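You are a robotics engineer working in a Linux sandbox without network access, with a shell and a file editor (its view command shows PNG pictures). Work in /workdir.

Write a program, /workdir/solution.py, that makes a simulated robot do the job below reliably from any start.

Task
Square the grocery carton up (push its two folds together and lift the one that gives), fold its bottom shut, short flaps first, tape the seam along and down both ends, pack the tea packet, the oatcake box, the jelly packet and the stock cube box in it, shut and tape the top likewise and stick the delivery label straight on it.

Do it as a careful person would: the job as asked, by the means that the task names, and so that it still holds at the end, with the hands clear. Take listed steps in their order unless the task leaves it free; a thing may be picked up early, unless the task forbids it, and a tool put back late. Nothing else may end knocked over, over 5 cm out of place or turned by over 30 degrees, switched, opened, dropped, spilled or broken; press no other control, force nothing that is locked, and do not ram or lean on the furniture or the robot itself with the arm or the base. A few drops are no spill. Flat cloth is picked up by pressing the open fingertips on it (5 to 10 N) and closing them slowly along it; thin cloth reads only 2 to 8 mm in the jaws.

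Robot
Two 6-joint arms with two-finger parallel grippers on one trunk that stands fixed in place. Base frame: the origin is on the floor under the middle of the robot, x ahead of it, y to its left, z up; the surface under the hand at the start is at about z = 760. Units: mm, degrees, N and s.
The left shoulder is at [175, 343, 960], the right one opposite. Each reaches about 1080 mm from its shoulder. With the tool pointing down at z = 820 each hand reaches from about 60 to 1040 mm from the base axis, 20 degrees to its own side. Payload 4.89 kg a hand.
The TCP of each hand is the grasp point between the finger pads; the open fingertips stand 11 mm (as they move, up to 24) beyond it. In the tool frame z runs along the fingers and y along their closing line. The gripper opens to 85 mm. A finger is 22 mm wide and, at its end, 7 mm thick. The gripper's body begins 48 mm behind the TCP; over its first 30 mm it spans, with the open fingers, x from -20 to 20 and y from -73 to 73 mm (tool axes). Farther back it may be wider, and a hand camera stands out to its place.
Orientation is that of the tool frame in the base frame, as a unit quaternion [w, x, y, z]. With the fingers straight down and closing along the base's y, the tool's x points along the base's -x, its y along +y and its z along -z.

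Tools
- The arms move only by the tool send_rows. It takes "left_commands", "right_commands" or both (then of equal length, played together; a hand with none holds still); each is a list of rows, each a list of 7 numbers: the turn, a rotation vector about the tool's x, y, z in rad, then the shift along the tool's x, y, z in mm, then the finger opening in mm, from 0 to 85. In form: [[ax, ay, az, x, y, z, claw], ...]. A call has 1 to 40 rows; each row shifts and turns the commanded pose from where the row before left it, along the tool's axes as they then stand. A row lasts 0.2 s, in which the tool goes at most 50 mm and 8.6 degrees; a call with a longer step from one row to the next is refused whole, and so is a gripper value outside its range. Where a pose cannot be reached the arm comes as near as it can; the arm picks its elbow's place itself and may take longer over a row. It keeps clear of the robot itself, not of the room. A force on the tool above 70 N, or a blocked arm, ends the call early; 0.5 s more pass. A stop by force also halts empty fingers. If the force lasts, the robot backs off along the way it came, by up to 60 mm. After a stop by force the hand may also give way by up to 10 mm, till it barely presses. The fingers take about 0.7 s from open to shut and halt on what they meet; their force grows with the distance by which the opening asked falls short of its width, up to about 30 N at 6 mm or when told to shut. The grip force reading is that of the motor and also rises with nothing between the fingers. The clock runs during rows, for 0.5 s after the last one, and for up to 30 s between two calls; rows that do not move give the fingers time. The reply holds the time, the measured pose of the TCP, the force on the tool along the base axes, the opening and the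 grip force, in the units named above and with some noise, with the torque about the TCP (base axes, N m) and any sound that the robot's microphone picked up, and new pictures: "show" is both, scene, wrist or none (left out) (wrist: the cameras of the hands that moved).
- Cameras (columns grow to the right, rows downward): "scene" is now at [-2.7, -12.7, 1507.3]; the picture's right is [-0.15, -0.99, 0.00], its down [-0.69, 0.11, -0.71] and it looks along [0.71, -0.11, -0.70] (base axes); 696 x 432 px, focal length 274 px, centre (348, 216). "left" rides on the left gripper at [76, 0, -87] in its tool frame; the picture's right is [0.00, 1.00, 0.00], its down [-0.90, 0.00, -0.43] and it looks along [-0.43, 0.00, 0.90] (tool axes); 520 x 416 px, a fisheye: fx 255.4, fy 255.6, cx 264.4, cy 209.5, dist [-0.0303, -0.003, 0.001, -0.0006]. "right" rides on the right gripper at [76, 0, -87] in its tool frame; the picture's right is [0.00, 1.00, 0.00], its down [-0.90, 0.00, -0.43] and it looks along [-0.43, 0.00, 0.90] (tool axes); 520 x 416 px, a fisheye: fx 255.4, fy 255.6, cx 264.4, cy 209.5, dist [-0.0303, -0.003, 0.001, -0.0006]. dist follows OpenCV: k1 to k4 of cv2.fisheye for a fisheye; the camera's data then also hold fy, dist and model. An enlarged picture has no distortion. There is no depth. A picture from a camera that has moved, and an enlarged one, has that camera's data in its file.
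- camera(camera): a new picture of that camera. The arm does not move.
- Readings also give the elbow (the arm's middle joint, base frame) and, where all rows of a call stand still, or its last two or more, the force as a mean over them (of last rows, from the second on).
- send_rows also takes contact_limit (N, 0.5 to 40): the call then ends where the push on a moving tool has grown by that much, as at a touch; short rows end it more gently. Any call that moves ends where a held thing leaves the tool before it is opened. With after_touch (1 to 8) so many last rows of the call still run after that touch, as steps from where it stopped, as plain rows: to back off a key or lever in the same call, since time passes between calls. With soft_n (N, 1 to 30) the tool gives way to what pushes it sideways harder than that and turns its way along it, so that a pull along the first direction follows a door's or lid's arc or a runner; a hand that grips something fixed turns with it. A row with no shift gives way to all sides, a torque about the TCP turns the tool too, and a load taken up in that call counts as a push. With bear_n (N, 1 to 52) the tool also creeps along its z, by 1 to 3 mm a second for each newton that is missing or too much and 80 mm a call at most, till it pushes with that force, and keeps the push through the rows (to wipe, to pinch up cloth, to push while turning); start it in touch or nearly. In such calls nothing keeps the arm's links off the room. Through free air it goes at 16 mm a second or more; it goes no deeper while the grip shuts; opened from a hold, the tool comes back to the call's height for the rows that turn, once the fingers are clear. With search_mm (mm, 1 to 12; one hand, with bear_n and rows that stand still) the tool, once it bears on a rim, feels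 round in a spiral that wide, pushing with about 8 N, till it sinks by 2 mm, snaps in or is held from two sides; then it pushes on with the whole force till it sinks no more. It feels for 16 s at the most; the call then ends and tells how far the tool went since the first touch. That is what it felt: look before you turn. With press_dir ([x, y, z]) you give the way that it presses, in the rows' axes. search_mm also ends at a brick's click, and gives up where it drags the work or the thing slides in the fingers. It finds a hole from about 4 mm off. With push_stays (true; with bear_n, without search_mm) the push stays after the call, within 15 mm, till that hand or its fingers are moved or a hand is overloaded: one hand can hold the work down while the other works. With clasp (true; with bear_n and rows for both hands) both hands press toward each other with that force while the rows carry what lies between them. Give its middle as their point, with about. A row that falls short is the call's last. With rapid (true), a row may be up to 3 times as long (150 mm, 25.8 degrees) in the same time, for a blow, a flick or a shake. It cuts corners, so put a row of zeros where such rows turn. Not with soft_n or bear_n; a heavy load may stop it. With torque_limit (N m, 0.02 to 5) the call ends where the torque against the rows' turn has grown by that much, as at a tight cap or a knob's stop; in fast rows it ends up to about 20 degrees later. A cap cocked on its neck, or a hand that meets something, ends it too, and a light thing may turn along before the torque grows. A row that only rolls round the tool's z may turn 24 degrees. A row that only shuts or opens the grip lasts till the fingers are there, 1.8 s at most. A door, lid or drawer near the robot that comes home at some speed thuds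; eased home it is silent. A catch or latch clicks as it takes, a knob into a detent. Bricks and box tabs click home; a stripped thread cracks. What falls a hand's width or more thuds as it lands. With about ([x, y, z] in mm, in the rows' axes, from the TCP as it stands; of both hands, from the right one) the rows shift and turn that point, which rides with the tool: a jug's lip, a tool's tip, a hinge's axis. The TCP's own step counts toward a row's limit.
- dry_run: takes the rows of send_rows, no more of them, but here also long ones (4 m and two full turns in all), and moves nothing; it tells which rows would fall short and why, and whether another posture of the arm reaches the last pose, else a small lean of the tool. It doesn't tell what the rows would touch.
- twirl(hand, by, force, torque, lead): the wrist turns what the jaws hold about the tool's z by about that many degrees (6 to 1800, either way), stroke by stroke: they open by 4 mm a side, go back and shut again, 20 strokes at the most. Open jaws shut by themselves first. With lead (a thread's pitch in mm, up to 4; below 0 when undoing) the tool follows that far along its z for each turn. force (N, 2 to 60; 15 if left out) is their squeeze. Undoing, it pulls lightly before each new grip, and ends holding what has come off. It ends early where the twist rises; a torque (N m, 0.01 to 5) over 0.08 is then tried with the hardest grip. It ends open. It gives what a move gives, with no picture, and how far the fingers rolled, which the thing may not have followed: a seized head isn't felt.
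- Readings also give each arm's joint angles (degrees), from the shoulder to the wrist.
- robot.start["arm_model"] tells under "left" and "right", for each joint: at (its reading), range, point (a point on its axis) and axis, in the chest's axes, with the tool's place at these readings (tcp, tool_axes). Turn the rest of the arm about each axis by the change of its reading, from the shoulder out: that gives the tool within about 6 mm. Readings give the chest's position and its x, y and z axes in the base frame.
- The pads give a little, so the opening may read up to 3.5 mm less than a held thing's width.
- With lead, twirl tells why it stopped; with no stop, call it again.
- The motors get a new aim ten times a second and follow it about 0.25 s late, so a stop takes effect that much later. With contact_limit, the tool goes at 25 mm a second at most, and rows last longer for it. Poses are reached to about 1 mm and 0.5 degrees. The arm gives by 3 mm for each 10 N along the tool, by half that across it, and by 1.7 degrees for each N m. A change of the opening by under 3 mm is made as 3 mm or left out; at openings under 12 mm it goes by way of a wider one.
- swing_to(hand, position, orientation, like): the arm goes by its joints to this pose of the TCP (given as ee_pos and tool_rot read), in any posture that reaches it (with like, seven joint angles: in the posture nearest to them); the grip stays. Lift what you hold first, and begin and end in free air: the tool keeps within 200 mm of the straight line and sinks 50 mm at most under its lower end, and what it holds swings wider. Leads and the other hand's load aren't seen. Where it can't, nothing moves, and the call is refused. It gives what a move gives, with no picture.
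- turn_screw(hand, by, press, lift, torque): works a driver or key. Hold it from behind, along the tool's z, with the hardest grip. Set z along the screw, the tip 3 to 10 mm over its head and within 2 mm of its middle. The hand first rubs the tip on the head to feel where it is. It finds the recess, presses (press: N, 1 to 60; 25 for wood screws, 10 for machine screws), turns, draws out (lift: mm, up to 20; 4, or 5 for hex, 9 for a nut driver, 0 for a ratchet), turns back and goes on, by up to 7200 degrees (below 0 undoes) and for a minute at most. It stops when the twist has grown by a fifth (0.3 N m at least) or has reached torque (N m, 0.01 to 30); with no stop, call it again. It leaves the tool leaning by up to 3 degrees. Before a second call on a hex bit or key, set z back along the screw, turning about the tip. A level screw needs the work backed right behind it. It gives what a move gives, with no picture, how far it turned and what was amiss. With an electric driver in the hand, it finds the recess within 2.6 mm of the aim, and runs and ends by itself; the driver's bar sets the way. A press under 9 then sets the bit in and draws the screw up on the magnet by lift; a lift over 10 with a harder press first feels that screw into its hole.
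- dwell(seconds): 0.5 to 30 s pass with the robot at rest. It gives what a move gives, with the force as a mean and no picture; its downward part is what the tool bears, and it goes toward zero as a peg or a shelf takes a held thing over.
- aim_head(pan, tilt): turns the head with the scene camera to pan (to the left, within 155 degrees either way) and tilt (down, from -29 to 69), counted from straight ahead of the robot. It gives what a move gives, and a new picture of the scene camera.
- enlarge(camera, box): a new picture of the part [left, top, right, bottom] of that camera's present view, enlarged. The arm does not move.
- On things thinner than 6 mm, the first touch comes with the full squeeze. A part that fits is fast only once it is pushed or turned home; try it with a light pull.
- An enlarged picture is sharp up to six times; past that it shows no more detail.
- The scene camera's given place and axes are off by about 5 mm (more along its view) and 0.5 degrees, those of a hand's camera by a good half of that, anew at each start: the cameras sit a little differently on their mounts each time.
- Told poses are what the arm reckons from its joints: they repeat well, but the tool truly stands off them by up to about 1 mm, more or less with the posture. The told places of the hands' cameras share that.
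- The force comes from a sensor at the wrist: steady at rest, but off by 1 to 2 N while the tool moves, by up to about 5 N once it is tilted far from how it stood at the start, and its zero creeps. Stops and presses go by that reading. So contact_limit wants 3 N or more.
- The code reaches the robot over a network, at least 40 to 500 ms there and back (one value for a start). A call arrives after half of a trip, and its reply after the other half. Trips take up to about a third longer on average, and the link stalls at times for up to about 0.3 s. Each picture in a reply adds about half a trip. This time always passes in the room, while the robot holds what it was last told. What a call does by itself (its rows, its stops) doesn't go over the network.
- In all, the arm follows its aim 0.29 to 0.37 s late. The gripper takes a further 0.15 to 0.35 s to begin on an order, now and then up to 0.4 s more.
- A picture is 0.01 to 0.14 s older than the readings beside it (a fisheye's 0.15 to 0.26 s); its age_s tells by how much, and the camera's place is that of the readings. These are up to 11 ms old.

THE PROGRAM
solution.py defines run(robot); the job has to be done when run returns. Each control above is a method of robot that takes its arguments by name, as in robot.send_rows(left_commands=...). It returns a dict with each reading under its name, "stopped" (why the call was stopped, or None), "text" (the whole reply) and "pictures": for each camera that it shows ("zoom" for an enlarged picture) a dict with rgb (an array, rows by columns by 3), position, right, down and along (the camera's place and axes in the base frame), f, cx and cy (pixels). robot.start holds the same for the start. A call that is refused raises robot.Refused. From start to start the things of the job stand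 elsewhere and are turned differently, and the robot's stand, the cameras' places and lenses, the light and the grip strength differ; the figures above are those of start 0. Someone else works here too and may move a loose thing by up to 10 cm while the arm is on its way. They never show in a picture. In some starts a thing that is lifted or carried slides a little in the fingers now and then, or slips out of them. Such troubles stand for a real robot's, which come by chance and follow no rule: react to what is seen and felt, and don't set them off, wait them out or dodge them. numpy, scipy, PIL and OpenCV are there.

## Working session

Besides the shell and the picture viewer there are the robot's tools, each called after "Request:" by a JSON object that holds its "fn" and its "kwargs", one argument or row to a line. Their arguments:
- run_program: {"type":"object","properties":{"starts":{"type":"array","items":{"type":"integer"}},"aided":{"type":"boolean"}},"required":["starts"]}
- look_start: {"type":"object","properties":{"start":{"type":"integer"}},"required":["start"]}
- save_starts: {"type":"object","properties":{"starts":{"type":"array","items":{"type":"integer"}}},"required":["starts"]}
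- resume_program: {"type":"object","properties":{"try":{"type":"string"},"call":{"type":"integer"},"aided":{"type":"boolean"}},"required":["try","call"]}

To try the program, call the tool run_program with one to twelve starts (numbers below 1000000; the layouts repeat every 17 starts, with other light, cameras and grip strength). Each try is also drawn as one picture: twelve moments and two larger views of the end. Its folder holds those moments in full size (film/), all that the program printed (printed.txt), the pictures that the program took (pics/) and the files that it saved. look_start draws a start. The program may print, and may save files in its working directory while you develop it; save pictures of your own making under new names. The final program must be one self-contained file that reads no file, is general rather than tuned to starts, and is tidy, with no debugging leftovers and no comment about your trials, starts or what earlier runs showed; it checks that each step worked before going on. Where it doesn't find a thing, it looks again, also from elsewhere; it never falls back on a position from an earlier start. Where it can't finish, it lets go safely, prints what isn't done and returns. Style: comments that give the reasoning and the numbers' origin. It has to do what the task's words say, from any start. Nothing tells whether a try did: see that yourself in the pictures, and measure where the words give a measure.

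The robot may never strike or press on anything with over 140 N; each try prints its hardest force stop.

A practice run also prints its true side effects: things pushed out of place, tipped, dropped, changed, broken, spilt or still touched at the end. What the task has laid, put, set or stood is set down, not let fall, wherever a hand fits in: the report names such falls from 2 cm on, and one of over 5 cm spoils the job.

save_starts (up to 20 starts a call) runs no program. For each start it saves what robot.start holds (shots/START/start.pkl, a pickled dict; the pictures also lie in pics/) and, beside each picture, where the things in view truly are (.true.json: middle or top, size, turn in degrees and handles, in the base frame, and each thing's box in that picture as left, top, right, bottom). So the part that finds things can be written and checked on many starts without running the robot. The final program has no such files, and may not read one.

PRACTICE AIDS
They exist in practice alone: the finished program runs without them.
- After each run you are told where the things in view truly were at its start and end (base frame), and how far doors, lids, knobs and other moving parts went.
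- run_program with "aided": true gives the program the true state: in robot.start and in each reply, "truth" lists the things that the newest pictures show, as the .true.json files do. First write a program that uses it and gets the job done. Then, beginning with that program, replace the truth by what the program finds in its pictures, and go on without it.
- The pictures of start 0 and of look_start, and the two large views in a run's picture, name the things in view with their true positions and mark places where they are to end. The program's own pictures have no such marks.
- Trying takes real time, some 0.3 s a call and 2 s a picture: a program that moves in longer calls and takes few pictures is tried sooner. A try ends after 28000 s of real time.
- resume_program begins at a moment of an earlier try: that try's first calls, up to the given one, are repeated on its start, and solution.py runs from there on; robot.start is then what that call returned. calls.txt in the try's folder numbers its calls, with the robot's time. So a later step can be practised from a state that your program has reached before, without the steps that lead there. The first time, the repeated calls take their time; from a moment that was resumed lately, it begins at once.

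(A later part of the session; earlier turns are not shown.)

```bash
cd /workdir/dev; cat job.py | sed -n 331,725p
```

```text
            self.unclasp()
            self.see_carton(self.state)

    def tip_over(self, before, after, state):
        """A quarter turn. The hands begin 12 degrees short of level, so that they end about straight down."""
        self.slide_to(self.near, before)
        self.roll(self.clasp(before, 78), self.carton, before, after)
        self.state = state
        self.unclasp()

    # ------------------------------------------------------------ folding

    def fold_flaps(self, end):
        """Fold the short flaps in and the long ones over them. Angles count from upright; 90 is shut.

        A crease springs back by about half its bend. A short flap that stands up again would jam a long one, so the
        short ones are held down until a long one lies over them.
        """
        self.slide_to(self.work, MIDDLE[end])
        c, rim = self.carton, RIM[end]

        def against(out, aside, angle, far, along, camera, opening=0.0, gap=0.0):
            """A fingertip on the outer face of the flap on the side `out`, `aside` from its middle and `far` from its crease."""
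            out, R = vec(*out, 0), frame(along, camera)
            # The short flaps are creased a board's thickness lower, to lie under the long ones.
            crease = out * (vec(END, FLANK, 0) - BOARD / 2) + np.abs(np.cross(out, UP)) * aside + UP * (rim - BOARD * abs(out[0]))
            up, normal = UP * cos(angle) - out * sin(angle), out * cos(angle) + UP * sin(angle)
            # A fingertip is 7 mm thick: half of that if one finger pushes, all of it for two shut ones.
            half = 3.5 if opening else 7.0
            clear = BOARD / 2 + gap + FINGER * abs(normal @ R[:, 0]) + half * abs(normal @ R[:, 1])
            finger = (opening / 2 + 3.5) * np.sign(out @ R[:, 1]) if opening else 0.0
            return c.tip(crease + up * far + normal * clear, along, camera, opening, (0, finger))

        def crease(angle, gap=0.0):
            """Both short flaps at once and at their middles: the pushes cancel, so the carton neither slides nor shears."""
            return [against((s, 0), 0, angle, 66, (-s * sin(20), 0, -cos(20)), (s, 0, 0), 60, gap) for s in (-1, 1)]

        def shorts(angle):
            """The left hand takes its flap down first. The right one follows, wide open, so that it ends with one finger
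            on each flap's tip (they are 68 mm apart), on the near side, where the far long flap won't meet it."""
            lead, far = np.interp(angle, [35, 65], [35, 95]), np.interp(angle, [60, 90], [68, END - BOARD / 2 - (85 + 7) / 2])
            return (against((-1, 0), 40, lead, 58, (sin(30), 0, -cos(30)), (0, 1, 0)),
                    against((1, 0), -48, angle, far, (0, -sin(10), -cos(10)), (0, -1, 0), 85))

        def pinch(angle, back=0.0, opening=0.0):
            """The far long flap, pinched at its left end: a push from one side alone would slide the carton."""
            up = vec(0, -sin(angle), cos(angle))
            R = c.axes @ frame(vec(cos(25), 0, 0) - up * sin(25), -up)
            return c.at(*(vec(14 - LENGTH / 2 - back, FLANK - BOARD / 2, rim) + up * 62)), R, opening

        def long(hand, angle, gap=0.0):
            """The right hand on the near long flap, the left on the far one, each on its own half and leaning to its own side."""
            side = SIDE[hand]
            far = np.interp(angle, [0, 60], [74, 58])
            return against((0, -side), side * 55, angle, far, (-side * sin(30), 0, -cos(30)), (0, -1, 0), gap=gap)

        def press_down(hand, since):
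            """To 7 degrees past shut, which is the arm's give at the 10 N or so that close the flap."""
            outside = long(hand, since, 15)
            self.travel(**{hand: [shifted(outside, UP * 50), outside]})
            if self.move(**{hand: [long(hand, a) for a in np.linspace(since, 97, 17)]}, step=5, contact_limit=18):
                raise Trouble("a long flap jammed")

        # A flap folds at about 5 N; three times that means that something is in its way.
        left, right = crease(0, 15)
        self.travel(left=[shifted(left, UP * 45), left], right=[shifted(right, UP * 45), right])
        self.settle()
        if self.together([crease(a) for a in [*np.linspace(0, 98, 26), 98]], step=6, contact_limit=16):
            raise Trouble("the short flaps jammed")
        self.together([crease(a) for a in np.linspace(98, 35, 9)], step=12)
        self.together([[self.here(h, UP * 75 + SIDE[h] * c.U * 15) for h in HANDS]])
        left, right = shorts(35)
        self.travel(left=[shifted(left, UP * 60), left], right=[shifted(right, UP * 60), right])
        self.settle()
        if self.together([shorts(a) for a in np.linspace(35, 92, 20)], step=5, contact_limit=16):
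            raise Trouble("the short flaps jammed")

        # At 56 degrees the far flap keeps the short ones down, and the right hand can still get out.
        self.move(left=[self.here("left", UP * 20), self.here("left", UP * 115 - c.U * 50)], step=20)
        self.travel(left=[shifted(pinch(0, 60, 36), UP * 30), pinch(0, 60, 36)])
        self.move(left=[pinch(0, 0, 36)], step=10)
        self.grip(left=0)
        if not self.pinches_board("left"):
            raise Trouble("the long flap is not between the fingers")
        self.move(left=[pinch(a) for a in range(0, 57, 4)])
        self.move(right=[self.here("right", UP * 20), self.here("right", UP * 120 + c.U * 20)], step=20)
        press_down("right", 0)

        # The near flap now holds the short ones. The far one is let go where it rests, and then pressed shut as well.
        self.move(left=[pinch(a) for a in range(56, 24, -4)])
        self.grip(left=30)
        self.move(left=[pinch(27, 60, 30), shifted(pinch(27, 60, 30), UP * 70)], step=20)
        press_down("left", 24)
        self.state = end + " ajar"
        self.together([[long(h, a) for h in HANDS] for a in np.arange(90, 29, -10)], step=12)
        self.together([[self.here(h, UP * 60 + SIDE[h] * c.U * 80) for h in HANDS]])

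    # ------------------------------------------------------------ taping

    def gun_pose(self, place, axes):
        """The right hand's pose that has the gun's roller at a place and its axes (nose, roll, side) so."""
        offset, tilt = self.gun_in_hand
        R = axes @ tilt.T
        return place - R @ offset, R, 0.0

    def measure_gun(self):
        """See how the gun sits in the fingers; gives where its hub seems to be."""
        photo, (p, R), (offset, tilt) = self.photo("right"), self.pose("right"), self.gun_in_hand
        seen = find_hub(photo, p + R @ (offset + tilt @ HUB), R @ tilt)
        if seen is None:
            raise Trouble("the tape gun does not show in the hand")
        hub, tilt = seen[0], R.T @ seen[1]
        self.gun_in_hand = R.T @ (hub - p) - self.hub_error - tilt @ HUB, tilt
        return hub

    def take_gun(self):
        gun = self.see("tape gun")
        axes = np.column_stack([gun.V, -gun.U, UP])
        place, R = gun.at(0, 0, GUN_HEIGHT) + axes @ (GUN_GRIP - HANDLE * (1, 1, 0)), axes @ GUN_TO_TOOL
        # The last joint's range ends just past 171 degrees. If that is too little, the closing fingers turn the gun the rest.
        R = turn(UP, max(0.0, self.joints("right", (place, R))[5] % 360 - 171)) @ R
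        self.travel(right=[(place + UP * 170, R, 44), (place + UP * 45, R, 44)])
        self.settle(["right"])
        if self.move(right=[(place, R, 44)], step=5, contact_limit=8):
            raise Trouble("the fingers met the tape gun")
        self.grip(right=0)
        if not HANDLE_WIDTH - 4 < self.width("right") < HANDLE_WIDTH + 5:
            raise Trouble("the tape gun's handle is not between the fingers")
        self.gun_in_hand, self.hub_error = (-GUN_TO_TOOL.T @ GUN_GRIP, GUN_TO_TOOL.T), np.zeros(3)
        # While the gun still lies on the table the hub's height is known, and shows the camera's error along its view.
        self.hub_error = R.T @ UP * (self.measure_gun()[2] - TABLE - GUN_HEIGHT - HUB[2])
        self.gun_rest = self.pose("right")[0] + R @ (self.gun_in_hand[0] - self.hub_error), R @ GUN_TO_TOOL.T
        self.take("right", "tape gun", 44)
        self.move(right=[self.here("right", UP * 30)], step=6)
        self.move(right=[self.here("right", UP * 270)], step=25)

    def gun_is_back(self):
        """Whether the gun was put back, or else shows hub up and well within the 50 mm and 30 degrees allowed of its place."""
        rest = self.spots["tape gun"]
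        if self.gun_rest and self.look("right", rest.at(0, 0, 330), 90).fit(tape_gun(), rest, 30, 15).clear:
            self.gun_rest = None
        return not self.gun_rest

    def fetch_gun(self):
        """Bring a gun that has slipped out of the fingers back to its place, hub up.

        Lifted by the end of its handle it swings down between the fingers, and can then be laid down on either side.
        """
        name = "fallen gun"
        self.scan("right", [name], 180)
        # From right above the handle's end, whose height isn't known, and with the picture's long side along the gun.
        gun = self.spots[name]
        gun, (wide, end, lie), *_ = self.find(name, "right", {name: (fallen_gun(), (0, 0, 400))}, name, gun, gun.heading % 180 - 90)[1]
        stub, rest = 21.0, self.spots["tape gun"].moved(v=-HANDLE[0])
        gun, radius = gun.moved(v=end + stub), -HANDLE_END - stub

        def lay(angle, lift=0.0):
            """The handle's end on its arc about the roller's place, from upright at 0 degrees to lying at 90.

            The fingers point nearly level at first, which swings the nose over to the side away from the camera.
            """
            pitch = np.interp(angle, [45, 90], [80, 20])
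            return (rest.at(0, -radius * sin(angle), GUN_HEIGHT + radius * cos(angle) + lift),
                    rest.axes @ frame((0, sin(pitch), -cos(pitch)), (0, -1, -1)))

        # So the gun turns over if the camera is on the nose's side now. Beyond 900 mm the arm reaches only with a lean.
        place, lean = gun.at(0, 0, 150), 20 if gun.x > 900 else 0
        R = frame((sin(lean), 0, -cos(lean)), gun.V if lie == "plate up" else -gun.V)
        roll = self.joints("right", (place, R))[5]
        R = turn(UP, roll - np.clip(roll, -171, 171)) @ R
        self.fly("right", (place, R, wide + 13))
        # Down to what the handle lies on, and up again by more than the fingertips advance as they close.
        self.touch("right", -UP * 140, 4, 5)
        self.move(right=[self.here("right", UP * 6)])
        self.grip(right=0)
        if not HANDLE_WIDTH - 4 < self.width("right") < 2 * HANDLE_WIDTH:
            raise Trouble("the tape gun's handle is not between the fingers")
        # The lightest squeeze lets the gun swing farthest.
        self.grip(right=self.width("right") - 2)
        self.carries["right"], self.taken["right"] = name, (*lay(90), 56)

        # Up on an arc about the roller, so that it doesn't drag, and across with the nose above the feeder and the goods.
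        arc = [self.here("right", radius * (gun.V * (1 - cos(a)) + UP * sin(a))) for a in (15, 30, 45)]
        self.move(right=arc, step=15)
        x, y, _ = arc[-1][0]
        high = frame((sin(20), 0, -cos(20)), R[:, 0]), frame((sin(20), 0, -cos(20)), -rest.V)
        self.travel(right=[*[(vec(min(x, 880), y, TABLE + 400), R) for R in high], lay(10, 60), lay(10)], step=25)
        self.move(right=[lay(a) for a in range(10, 81, 5)], step=15)
        self.touch("right", -UP * 70, 9, 3)
        # The handle is half as thick again as it is wide. On edge, the gun balances up to 24 degrees: tip it by 45, away from the feeder.
        if self.width("right") > 1.25 * HANDLE_WIDTH:
            p, R, _ = self.here("right", UP * 20)
            self.move(right=[(p, R), (p, turn(rest.V, -45) @ R)], step=5, spin=4)
        del self.carries["right"]
        self.grip(right=56)
        self.move(right=[self.here("right", -self.aim["right"][1][:, 2] * 100)], step=15)

    def tape(self, end):
        """One strip: up the right end wall, along the seam and down the left wall, while the left hand holds the carton.

        Tape sticks from about 4 N on the roller. On a wall, 7 N is as much as the grip bears at the gun's lever.
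        """
        if not self.achieve(self.gun_is_back, self.fetch_gun):
            raise Trouble("the fallen tape gun could not be picked up")
        self.slide_to(self.work, MIDDLE[end])
        c, top = self.carton, RIM[end] + BOARD / 2
        self.take_gun()

        def gun(u, h, tilt):
            """The roller over the seam's line; the nose points down at tilt 0, and to the right at 90."""
            nose = c.U * sin(tilt) - UP * cos(tilt)
            return self.gun_pose(c.at(u, 0, h), np.column_stack([nose, np.cross(nose, c.V), -c.V]))

        def hold(h):
            """One finger on each long flap, to both sides of the tape's track, near the left end."""
            return c.tip((-85, 0, h), (sin(25), 0, -cos(25)), (-1, 0, 0), TAPE + 18, (FINGER, 0))

        # The leaflet shows the tape about 50 mm down the ends; it reaches some 10 mm beyond the roller.
        # At a tilt of -33 the roll, which trails the roller, keeps off the wall and the wrist stays high above the table.
        wall, low, first = END + ROLLER, top - 47, -33
        self.travel(right=[gun(wall + 40, top + 90, first), gun(wall + 25, low, first)], step=30)
        # The flaps close at 12 N; the rest of the 20 N keeps the carton from sliding.
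        self.travel(left=[hold(top + 110), hold(top + 65)])
        self.tare("left")
        self.move(left=[hold(top - 6)] * 2, step=6)
        self.bear("left", -UP, 20)
        self.measure_gun()
        # The hand leans to make up for a gun that has turned; past 15 degrees it would meet the other arm at the last wall.
        if np.linalg.norm(turn_between(self.gun_in_hand[1], GUN_TO_TOOL.T)) > math.radians(15):
            raise Trouble("the tape gun has turned too far in the fingers")
        self.move(right=[gun(wall + 5, low, first)], step=4)
        self.tare("right")
        right = wall + 5 - self.bear("right", -c.U, 6.5, 22)
        right -= self.stroke("right", UP * (top - 3 - low), -c.U, 6.5, 20)

        # The long flaps end 5 mm short of the walls. A pressed roller would catch on that step, so it passes corners 4 mm clear.
        corner = [(ROLLER + np.interp(a, [0, 30], [0, 4]), a) for a in range(0, 91, 10)]
        self.move(right=[gun(right - ROLLER + r * cos(a), top + r * sin(a), first * (1 - a / 90)) for r, a in corner], step=4)
        last = LENGTH / 2 - 6
        self.move(right=[gun(last, top + ROLLER + 3, 0)], step=4)
        self.tare("right")
        deck = top + ROLLER + 3 - self.bear("right", -UP, 8, 18)
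        deck -= self.stroke("right", -c.U * (last - 10), -UP, 8, 60)

        # Nearly half the seam is taped and keeps the flaps shut, so the left hand can make way.
        self.state = end + " shut"
        self.move(left=[self.here("left", UP * 30), self.here("left", UP * 60 - c.U * 60)], step=15)
        away = shifted(home("left"), UP * 60)
        self.travel(left=[away])
        deck -= self.stroke("right", -c.U * (last + 10), -UP, 8, 70)

        # With the gun tilted over the left end, the left hand fits in on the far flap. Its 26 N hold the carton against the roller.
        self.move(right=[gun(-last, deck, t) for t in range(0, 53, 4)])
        aside = c.tip((-80, 58, top + 25), (0.8, -0.9, -1), UP, 0)
        wait = shifted(aside, c.V * 40 + UP * 60 - c.U * 120)
        self.travel(left=[wait, aside])
        self.tare("left")
        self.bear("left", -UP, 26, 40)
        corner = [gun(-END - (ROLLER + 4) * sin(a), top + (ROLLER + 4) * cos(a), 52 + a / 5) for a in range(10, 91, 10)]
        self.move(right=corner + [gun(-wall - 4, top - 6, 70)], step=4)
        self.tare("right")
        self.bear("right", c.U, 7, 22)
        self.stroke("right", -UP * (top - 6 - low), c.U, 7, 14)

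        # The tape parts on the blade once it is drawn out by 100 mm; aslant, so that the wrist keeps off the left arm.
        self.move(right=[gun(-wall - 20, low, 70), shifted(gun(-wall - 95, low + 10, 70), c.V * 70)], step=10)
        self.move(left=[self.here("left", UP * 25)], right=[shifted(gun(-wall - 50, low + 10, 70), c.V * 20)], step=10)
        self.travel(left=[wait, away])
        self.travel(right=[gun(-wall - 40, top + 60, 40), gun(0, top + 60, 0), gun(wall + 40, top + 90, first)])
        self.put_back("right")

    def is_taped(self, end):
        """Whether the flaps are shut and tape shows, every 2 mm, along the seam and down both end walls; a speck or two may not."""
        if self.see_carton(end + " ajar", end + " shut") != end + " shut":
            return False
        c, top = self.carton, RIM[end] + BOARD / 2
        bare = bare_stretch(self.plan.photo, c, [(u, top) for u in range(-116, 117, 2)])
        for hand in HANDS:
            photo = self.look(hand, c.at(SIDE[hand] * 250, 0, top + 160), c.heading).photo
            bare += bare_stretch(photo, c, [(SIDE[hand] * END, top - down) for down in range(8, 39, 2)])
        return bare < 4

    # ------------------------------------------------------------ packing

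    def floor_for(self, name):
        """The height that a good is to stand on: the two layers of bottom flaps, and what is already on its stack."""
        return 2 * BOARD + sum(GOODS[other][2] for other in self.packed if STACK[other] == STACK[name])

    def is_packed(self, name):
        self.see_carton("top open")
        seen = self.plan.fit(packet(name, self.floor_for(name)), self.carton, WIDTH / 2, 180)
        inside = np.all(np.abs(self.carton.local(seen.spot.at(0, 0, 0))[:2]) < (END, FLANK))
        # The goods are much alike in shape, and the oatcake box is nearly the board's colour: ask for strong edges all round.
        if inside and seen.clear and seen.edges > 0.6:
            self.packed.append(name)
        return name in self.packed

    def pack(self, name):
        c, (_, wide, high), u = self.carton, GOODS[name], STACK[name]
        good, inward = self.see(name), -np.sign(u)
        # The fingertips go 19 mm down the good's sides, and stay 12 mm above its base. They take it 12 mm off its middle,
        # with the camera on that side: in the carton, that is the side away from the end wall.
        depth, offset = min(19.0, high - 12.0), 12.0
        way = -math.copysign(1, good.U @ c.U)
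        # The goods lie about 25 mm apart, so the fingers open by only 9 mm a side.
        above = good.tip((offset * way, 0, TRAY_FLOOR + high + 25), -UP, (way, 0, 0), wide + 18)
        self.travel(left=[shifted(above, UP * 30 - BASE.V * 25), above])
        if self.touch("left", -UP * (25 + depth), 8, 5) is not None:
            raise Trouble("the fingers met the " + name)
        # 4 mm under its width holds a light box, and stays short of the full squeeze, which might spoil it.
        self.grip(left=wide - 4)
        if not wide - 2.8 < self.width("left") < wide + 4:
            raise Trouble("the %s is not between the fingers" % name)
        self.take("left", name, wide + 18)
        self.move(left=[self.here("left", UP * 15), self.here("left", UP * 45 - good.V * 10)], step=10)

        # Across with its base 25 mm above the flaps, and down by feel till it stands.
        over = c.tip((u + offset * inward, 0, RIM["top"] + FLAP + 25 + high - depth), -UP, (inward, 0, 0), wide - 4)
        risen = vec(min(good.x, self.work.x), good.y, over[0][2]), above[1]
        self.travel(left=[risen, over], step=30)
        down = over[0][2] - tip_reach(wide) - (TABLE + self.floor_for(name) + high - depth)
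        went = self.touch("left", -UP * (down + 12), 4, 5)
        # It may have slid a little in the fingers, but not by half the height of the lowest good.
        if went is None or went < down - 14:
            raise Trouble("the %s did not go down into the carton" % name)
        del self.carries["left"]
        self.grip(left=wide + 12)
        self.move(left=[over[:2]], step=25)

    # ------------------------------------------------------------ labelling

    def is_labelled(self):
        self.see_carton("top shut")
        return self.plan.fit(label(RIM["top"] + BOARD), self.carton.moved(v=LABEL_AT, by=90), 60, 30).clear

    def stick_label(self):
        """Peel the label off by the end that overhangs the feeder, lay it free end first, and wipe it down."""
        c, top, half = self.carton, RIM["top"] + BOARD / 2, LABEL[1] / 2
        sheet = self.see("label")

        def pinch(v, h=0.0):
            """As near to level as the wrist gets over the table, and open just enough for the lower finger to pass under."""
            return *sheet.tip((0, v - half, FEEDER + h), (0, sin(74), -cos(74)), (1, 0, 0), 0)[:2], 24

        def hold(at, u, h, pitch, opening=0.0):
            """The label trails to the left; u is where its middle would lie. The fingers point `pitch` from straight down."""
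            return at.tip((u + half - LABEL_PINCH - 2, LABEL_AT, top + h), (-sin(pitch), 0, -cos(pitch)), (0, 1, 0), opening)

        def wipe(u, h):
            """Two fingertips, each a sixth of the label's width in from a long edge."""
            return c.tip((u, LABEL_AT, top + h), (sin(20), 0, -cos(20)), (-1, 0, 0), 44, (FINGER, 0))

        self.travel(right=[pinch(-53, 120), pinch(-18, 8)])
        self.settle(["right"])
        if self.move(right=[pinch(-10), pinch(LABEL_PINCH)], step=4, contact_limit=6):
            raise Trouble("the fingers met the label feeder")
        self.grip(right=0)
        self.take("right", "label", 24)
        self.move(right=[self.here("right", UP * 30)], step=2)
        self.move(right=[self.here("right", UP * 40 - sheet.V * 10)], step=4)

        # Paper doesn't show in the finger opening, so the left camera tells whether and how it hangs in the fingers:
        # at a height where its sagging end is clear of the carton, and 20 mm farther in, where there is brown all round it.
        over, hanging = c.moved(v=20), c.moved(-8, LABEL_AT + 20, 90)
        self.travel(right=[self.here("right", UP * 140), hold(c, 23, 170, 70), hold(over, -5, 75, 70)], step=30)
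        plan = self.look("left", hanging.at(0, 0, top + 75 + 260), c.heading)
        seen = plan.fit(label(top + 79, [(90 - 70, sag) for sag in range(6, 36, 2)]), hanging, 30, 15)
        if not seen.clear:
            del self.carries["right"]
            raise Trouble("the label is not in the fingers")
        # The frame in which the same hold puts the label straight and in its place.
        at = c.moved(-8, LABEL_AT, 90).moved(*seen.spot.local(over.at(0, 0, 0))[:2], c.heading - seen.spot.heading)
        self.travel(left=[wipe(-120, 220)])
        self.move(right=[hold(at, -5, 75, 70)] * 2, step=3)
        # As the label flattens on the way down it takes 5 mm more length. The hand steepens to keep its knuckles off the carton.
        self.move(right=[hold(at, *way) for way in ((-5, 56, 70), (-3, 45, 68), (-1, 35, 65), (0, 25, 61), (0, 16, 57))], step=3)

        # The left hand presses the laid end on, so that the label stays as the sticky end comes off the right finger.
        self.travel(left=[wipe(-40, 100), wipe(-35, 8)])
        self.tare("left")
        self.bear("left", -UP, 8, 22)
        del self.carries["right"]
        self.move(right=[hold(at, 0, 20, 57, 14)] * 5)
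        self.move(right=[hold(at, 53, 36, 57, 14)], step=4)

        # Wiping would drag the carton along, so the right hand holds it by the far flap. Out to each end of the label in turn.
        steady = c.tip((95, 45, top + 8), (-sin(35), 0, -cos(35)), (1, 0, 0), 30, (FINGER, 0))
        self.travel(right=[hold(at, 90, 80, 57, 14), shifted(steady, UP * 50), steady])
        self.tare("right")
        self.bear("right", -UP, 20, 30)
        self.stroke("left", c.U * (half + 30), -UP, 8, 32)
        self.move(left=[self.here("left", UP * 15), wipe(-25, 12), wipe(-25, 5)], step=10)
        self.bear("left", -UP, 8, 22)
        self.stroke("left", -c.U * (half - 29), -UP, 8, 32)
        self.together([[self.here(h, UP * 25) for h in HANDS]], step=8)
```

```bash
cd /workdir/dev; cat core.py sizes.py main.py
```

```text
"""Make up a flat grocery carton, pack it, tape it and label it.

The carton is opened and squared where it lies, then turned over by three quarter turns: bottom up, on its side,
upright. Things are found with the hands' cameras, by fitting their edges and colours; what a picture can't tell to
a millimetre is felt. Each step is checked by a look, and tried again from that look if it didn't work.
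Units are mm, degrees and N.
"""
import math
import re
from collections import namedtuple
from contextlib import suppress

import cv2
import numpy as np
from scipy.optimize import least_squares
from scipy.spatial.transform import Rotation

HANDS = ("left", "right")
SIDE = {"left": -1.0, "right": 1.0}
UP = np.array([0.0, 0.0, 1.0])
TABLE = 760.0  # the height of the work surface, as the task gives it
FINGER = 11.0  # half the width of a finger


class Trouble(Exception):
    """A step did not go as it should."""


# ---------------------------------------------------------------- geometry

def sin(degrees):
    return math.sin(math.radians(degrees))


def cos(degrees):
    return math.cos(math.radians(degrees))


def vec(*a):
    return np.array(a, float)


def unit(v):
    v = np.asarray(v, float)
    return v / np.linalg.norm(v)


def turn(axis, degrees):
    """The matrix of a turn about an axis."""
    return Rotation.from_rotvec(unit(axis) * math.radians(degrees)).as_matrix()


def turn_between(Ra, Rb):
    """The rotation vector, in Ra's axes, that takes Ra to Rb."""
    return Rotation.from_matrix(Ra.T @ Rb).as_rotvec()


def blend(a, b, t):
    """The pose that lies the fraction t of the way from pose a to pose b."""
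    return a[0] + (b[0] - a[0]) * t, a[1] @ Rotation.from_rotvec(turn_between(a[1], b[1]) * t).as_matrix()


def shifted(pose, by):
    return (pose[0] + by, *pose[1:])


def frame(along, camera):
    """The tool orientation with the fingers along one direction and the camera as near to another side as can be."""
    z = unit(along)
    y = unit(np.cross(z, camera))
    return np.column_stack([np.cross(y, z), y, z])


def tip_reach(opening):
    """How far the fingertips stand beyond the TCP: 11 mm open, 24 mm shut, on the arc of the 57 mm finger links."""
    return 24.0 - 56.9 + math.sqrt(57.15 ** 2 - (opening / 2 - 5.2) ** 2)


class Spot:
    """A level frame on the table: u to the right, v away from the robot (at the heading), h up."""

    def __init__(self, x, y, heading):
        self.x, self.y, self.heading = float(x), float(y), float(heading)
        self.V = vec(cos(heading), sin(heading), 0)
        self.U = np.cross(self.V, UP)
        self.axes = np.column_stack([self.U, self.V, UP])

    def at(self, u, v, h):
        return vec(self.x, self.y, TABLE) + self.axes @ vec(u, v, h)

    def local(self, point):
        return self.axes.T @ (point - self.at(0, 0, 0))

    def moved(self, u=0.0, v=0.0, by=0.0):
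        """The frame shifted along its own axes, then turned to the left."""
        return Spot(*self.at(u, v, 0)[:2], self.heading + by)

    def towards(self, other, t):
        return Spot(self.x + (other.x - self.x) * t, self.y + (other.y - self.y) * t, self.heading + (other.heading - self.heading) * t)

    def apart(self, other):
        return math.hypot(other.x - self.x, other.y - self.y)

    def tip(self, point, along, camera, opening, corner=(0.0, 0.0)):
        """The pose that puts a point of the fingertips' end face (corner, in tool x and y) at a place of this frame."""
        R = self.axes @ frame(along, camera)
        return self.at(*point) - R @ vec(*corner, tip_reach(opening)), R, opening


# ---------------------------------------------------------------- arms

class Arm:
    """Forward and inverse kinematics from the model that the robot gives at the start."""

    def __init__(self, start, hand):
        model = start["arm_model"][hand]
        chest = np.array(start["chest position"], float)
        # The readings list seven joints; the one without an axis doesn't exist on these arms.
        self.live = [i for i, a in enumerate(model["axis"]) if np.linalg.norm(a) > 0.5]
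        self.at = np.array(model["at"], float)[self.live]
        self.range = np.array(model["range"], float)[self.live]
        self.point = np.array(model["point"], float)[self.live] + chest
        self.axis = np.array([unit(model["axis"][i]) for i in self.live])
        self.tcp = np.array(model["tcp"], float) + chest
        self.tool = Rotation.from_matrix(np.array(model["tool_axes"], float).T).as_matrix()

    def forward(self, q):
        """The tool's place and orientation, and each joint's point and axis."""
        turns = Rotation.from_rotvec(self.axis * np.radians(q - self.at)[:, None]).as_matrix()
        R, t = np.eye(3), np.zeros(3)
        points, axes = [], []
        for p, a, Ri in zip(self.point, self.axis, turns):
            points.append(R @ p + t)
            axes.append(R @ a)
            t = t + R @ (p - Ri @ p)
            R = R @ Ri
        return R @ self.tcp + t, R @ self.tool, np.array(points), np.array(axes)

    def follow(self, pose, q):
        """The joint angles for a pose near to the posture q, or None; 300 mm weigh as much as one radian."""
        q = np.array(q, float)
        for _ in range(60):
            p, R, points, axes = self.forward(q)
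            error = np.r_[(pose[0] - p) / 300, R @ turn_between(R, pose[1])]
            if np.linalg.norm(error) < 1e-3:
                return q
            J = np.vstack([np.cross(axes, p - points).T / 300, axes.T])
            # Damped least squares, in steps of at most 0.3 rad, so that the arm stays in its posture.
            step = np.linalg.solve(J.T @ J + 1e-4 * np.eye(6), J.T @ error)
            q += np.degrees(step * min(1.0, 0.3 / np.abs(step).max()))
        return None

    def posture(self, pose):
        """The elbow-up joint angles for a pose, or None. The roll is left to the end, since only the last joint makes it."""
        q = vec(0, 30, 90, 120, 90, 0)  # elbow up and bent square, fingers down
        p, R = self.forward(q)[:2]
        swung = Rotation.align_vectors([pose[1][:, 2]], [R[:, 2]])[0].as_matrix() @ R
        for t in np.linspace(0.2, 1, 5):
            q = self.follow(blend((p, R), (pose[0], swung), t), q)
            if q is None:
                return None
        q[5] += math.degrees(turn_between(swung, pose[1]) @ swung.T @ self.forward(q)[3][5])
        q[5] = (q[5] + 180) % 360 - 180
        return q

    def reaches(self, pose):
        """Whether the arm gets there with some room at each joint's end and without its elbow stretched."""
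        q = self.posture(pose)
        return q is not None and q[2] > 25 and bool(np.all((q > self.range[:, 0] + 4) & (q < self.range[:, 1] - 4)))


class Rig:
    """Moves the hands through poses (position, orientation[, opening]) given in the base frame."""

    def __init__(self, robot):
        self.robot = robot
        self.now = robot.start
        self.arm = {h: Arm(robot.start, h) for h in HANDS}
        # Rows are steps from the commanded pose, which lies beyond the measured one while a hand presses.
        self.aim = {h: self.pose(h) for h in HANDS}
        self.opening = {h: min(85.0, self.width(h)) for h in HANDS}
        self.carries = {}  # the name of what each hand holds
        self.zero = {h: np.zeros(3) for h in HANDS}  # the force reading without a touch

    def pose(self, hand):
        w, x, y, z = self.now[hand + "_tool_rot"]
        return np.array(self.now[hand + "_ee_pos"], float), Rotation.from_quat([x, y, z, w]).as_matrix()

    def force(self, hand):
        return np.array(self.now[hand + "_ft_force"], float)

    def width(self, hand):
        return float(self.now[hand + "_width"])

    def settle(self, hands=HANDS):
        """Take the measured poses as the commanded ones: right in free air and after a stop."""
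        for hand in hands:
            self.aim[hand] = self.pose(hand)

    def subdivide(self, paths, step, spin):
        """Each hand's poses row by row; the hands reach their n-th waypoints together."""
        last = {h: (*self.aim[h], self.opening[h]) for h in paths}
        rows = {h: [] for h in paths}
        for k in range(max(map(len, paths.values()))):
            goals = {h: (*path[min(k, len(path) - 1)], last[h][2])[:3] for h, path in paths.items()}
            count = max(max(np.linalg.norm(goals[h][0] - last[h][0]) / step,
                            math.degrees(np.linalg.norm(turn_between(last[h][1], goals[h][1]))) / spin) for h in paths)
            count = max(1, math.ceil(count - 1e-6))
            for h in paths:
                rows[h] += [(*blend(last[h], goals[h], i / count), goals[h][2]) for i in range(1, count + 1)]
            last = goals
        return rows

    def send(self, poses, **options):
        """One call of send_rows, with each pose given as a step from the one before."""
        commands = {}
        for hand, path in poses.items():
            commands[hand + "_commands"] = rows = []
            for p, R, opening in path:
                p0, R0 = self.aim[hand]
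                rows.append([*turn_between(R0, R).tolist(), *(R0.T @ (p - p0)).tolist(), float(opening)])
                self.aim[hand], self.opening[hand] = (p, R), opening
        self.now = self.robot.send_rows(**commands, **options)

    def move(self, left=(), right=(), step=45.0, spin=8.0, **options):
        """Play the hands' waypoints together. True if a touch ended the move (only with contact_limit).

        A row goes at most `step` mm and `spin` degrees (the robot allows 50 and 8.6), and a call takes 40 rows.
        A waypoint given several times is a pause of 0.2 s for each repeat, in which the lagging arm catches up.
        """
        paths = {h: list(path) for h, path in zip(HANDS, (left, right)) if len(path)}
        while all(paths.values()):
            poses = self.subdivide(paths, step, spin)
            self.send({h: rows[:40] for h, rows in poses.items()}, **options)
            stop, done = self.now["stopped"], 40
            if stop or "out of reach" in self.now["text"]:
                # A stop makes the robot forget what both hands were told, so a resting hand's push has to be given anew.
                resting = {h: [self.aim[h]] * len(poses[next(iter(poses))]) for h in HANDS}
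                poses = {**resting, **poses}
                self.settle()
                if not stop:
                    raise Trouble("an arm could not reach where it had to go")
                let_go = re.search(r"row (\d+) \((left|right) hand\): the held thing left", stop)
                if not let_go:
                    if "contact_limit" in options:
                        return True
                    raise Trouble("an arm met something on its way")
                # The robot also reports this when two open fingers just lift off a surface.
                if let_go[2] in self.carries:
                    raise Trouble("the %s slipped out of the fingers" % self.carries.pop(let_go[2]))
                done = int(let_go[1]) - 1
            paths = {h: rows[done:] for h, rows in poses.items()}
        return False

    def joints(self, hand, pose):
        q = self.arm[hand].posture(pose)
        if q is None:
            raise Trouble("a place is out of the %s arm's reach" % hand)
        return q

    def route(self, hand, waypoints):
        """Straight lines through the waypoints, with the turns that the joints would make, so that none runs out."""
        arm, path = self.arm[hand], []
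        last, q0 = self.aim[hand], np.array(self.now[hand + "_joint angles"], float)[arm.live]
        for goal in waypoints:
            q1 = self.joints(hand, goal)
            for t in (0.25, 0.5, 0.75):
                path.append((last[0] + (goal[0] - last[0]) * t, arm.forward(q0 + (q1 - q0) * t)[1], *goal[2:]))
            path.append(goal)
            last, q0 = goal, q1
        return path

    def travel(self, left=(), right=(), **options):
        """A move through free air, which ends at rest."""
        ways = {h: way for h, way in zip(HANDS, (left, right)) if len(way)}
        self.settle(ways)
        return self.move(**{h: self.route(h, way) + [way[-1]] for h, way in ways.items()}, **options)

    def together(self, pairs, **options):
        """Move through a list of (left, right) waypoints."""
        left, right = zip(*pairs)
        return self.move(left=left, right=right, **options)

    def here(self, hand, by=(0, 0, 0), opening=None):
        """The hand's commanded pose, shifted."""
        return self.aim[hand][0] + by, self.aim[hand][1], self.opening[hand] if opening is None else opening

    def grip(self, **openings):
        """Set the fingers and wait for them: they start up to 0.75 s late."""
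        self.move(**{h: [self.here(h, opening=o)] * 4 for h, o in openings.items()})

    def touch(self, hand, by, limit=4.0, step=2.0):
        """Feel along a line. How far the hand went until it touched, or None. The force sensor needs a limit of 3 N or more."""
        start = self.pose(hand)[0]
        if self.move(**{hand: [self.here(hand, by)]}, step=step, contact_limit=limit):
            return float((self.pose(hand)[0] - start) @ unit(by))
        return None

    def tare(self, hand):
        """Note what the force sensor reads in free air: its zero shifts as the tool tilts."""
        self.move(**{hand: [self.here(hand)] * 3})
        self.zero[hand] = self.force(hand)

    def push(self, hand, direction):
        return float((self.zero[hand] - self.force(hand)) @ direction)

    def bear(self, hand, direction, newtons, most=12.0):
        """Creep along a direction until the hand pushes with that force; how far it went.

        Unlike a touch this stops nothing, so the other hand keeps its own push. Arm and fingers give by about 0.5 mm a newton.
        """
        went, nearly = 0.0, 0
        for _ in range(14):
            lack = newtons - self.push(hand, direction)
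            # Two steps close most of any gap. If a third is needed, the grip itself gives, and two thirds of the force must do.
            nearly += abs(lack) < newtons / 3
            if -newtons / 3 < lack < (newtons / 8 if nearly < 3 else newtons / 3):
                return went
            step = float(np.clip(lack * 0.5, -3, max(3, 0.3 * newtons)))
            went += step
            if went > most:
                break
            self.move(**{hand: [self.here(hand, direction * step)] * 4})
        raise Trouble("the %s hand found nothing to press on" % hand)

    def stroke(self, hand, by, direction, newtons, stage):
        """Slide or roll along a surface, and mend the push after every stage; how far it crept."""
        count, crept = math.ceil(np.linalg.norm(by) / stage), self.bear(hand, direction, newtons, 8)
        for _ in range(count):
            self.move(**{hand: [self.here(hand, by / count)] * 3}, step=4)
            crept += self.bear(hand, direction, newtons, 8)
        return crept


# ---------------------------------------------------------------- the things' measured sizes

# The carton: inside length and width, height of a wall, depth of a flap, thickness of the board.
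# Its frame has u along its length and its origin in the middle of the side that lies on the table.
LENGTH, WIDTH, WALL, FLAP, BOARD = 240.0, 170.0, 101.0, 86.0, 3.5
END, FLANK = LENGTH / 2 + BOARD, WIDTH / 2 + BOARD  # the outer faces of the short and the long walls
# The heights of the walls' middle and upper rim while the bottom (it stands on its open top flaps) or the top faces up.
MIDDLE = {"bottom": WALL / 2 + FLAP - 0.5, "top": WALL / 2 + BOARD / 2}
RIM = {end: middle + WALL / 2 for end, middle in MIDDLE.items()}
# The goods, in the order of the task: length, width, height. They lie in a row along the middle of a tray.
GOODS = {"tea packet": (110, 52, 40), "oatcake box": (115, 50, 40), "jelly packet": (85, 54, 28), "stock cube box": (75, 48, 26)}
TRAY_FLOOR, TRAY_WIDTH = 4.0, 170.0
# The label's width and length, and the height at which its feeder offers it.
LABEL, FEEDER = (76.0, 114.0), 75.0
# The tape's width, the radius of the gun's roller, and the height of the roller's middle while the gun lies on its side.
TAPE, ROLLER, GUN_HEIGHT = 48.0, 12.5, 29.0
# Places on the gun, from the middle of its roller: towards the nose, towards the roll, and up as it lies on its side.
HUB, HUB_RADIUS, ROLL_RADIUS = vec(-106, 61, 26), 37.0, 54.0
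HANDLE, HANDLE_WIDTH, HANDLE_END = vec(-230, 34, 16), 21.0, -294.0


def run(robot):
    job = Job(robot)
    steps = job.steps()
    while steps and job.achieve(*steps[0][1:]):
        steps.pop(0)
    job.withdraw()
    print("Not done: " + ", ".join(step[0] for step in steps) if steps else "The carton is packed, taped and labelled.")
```

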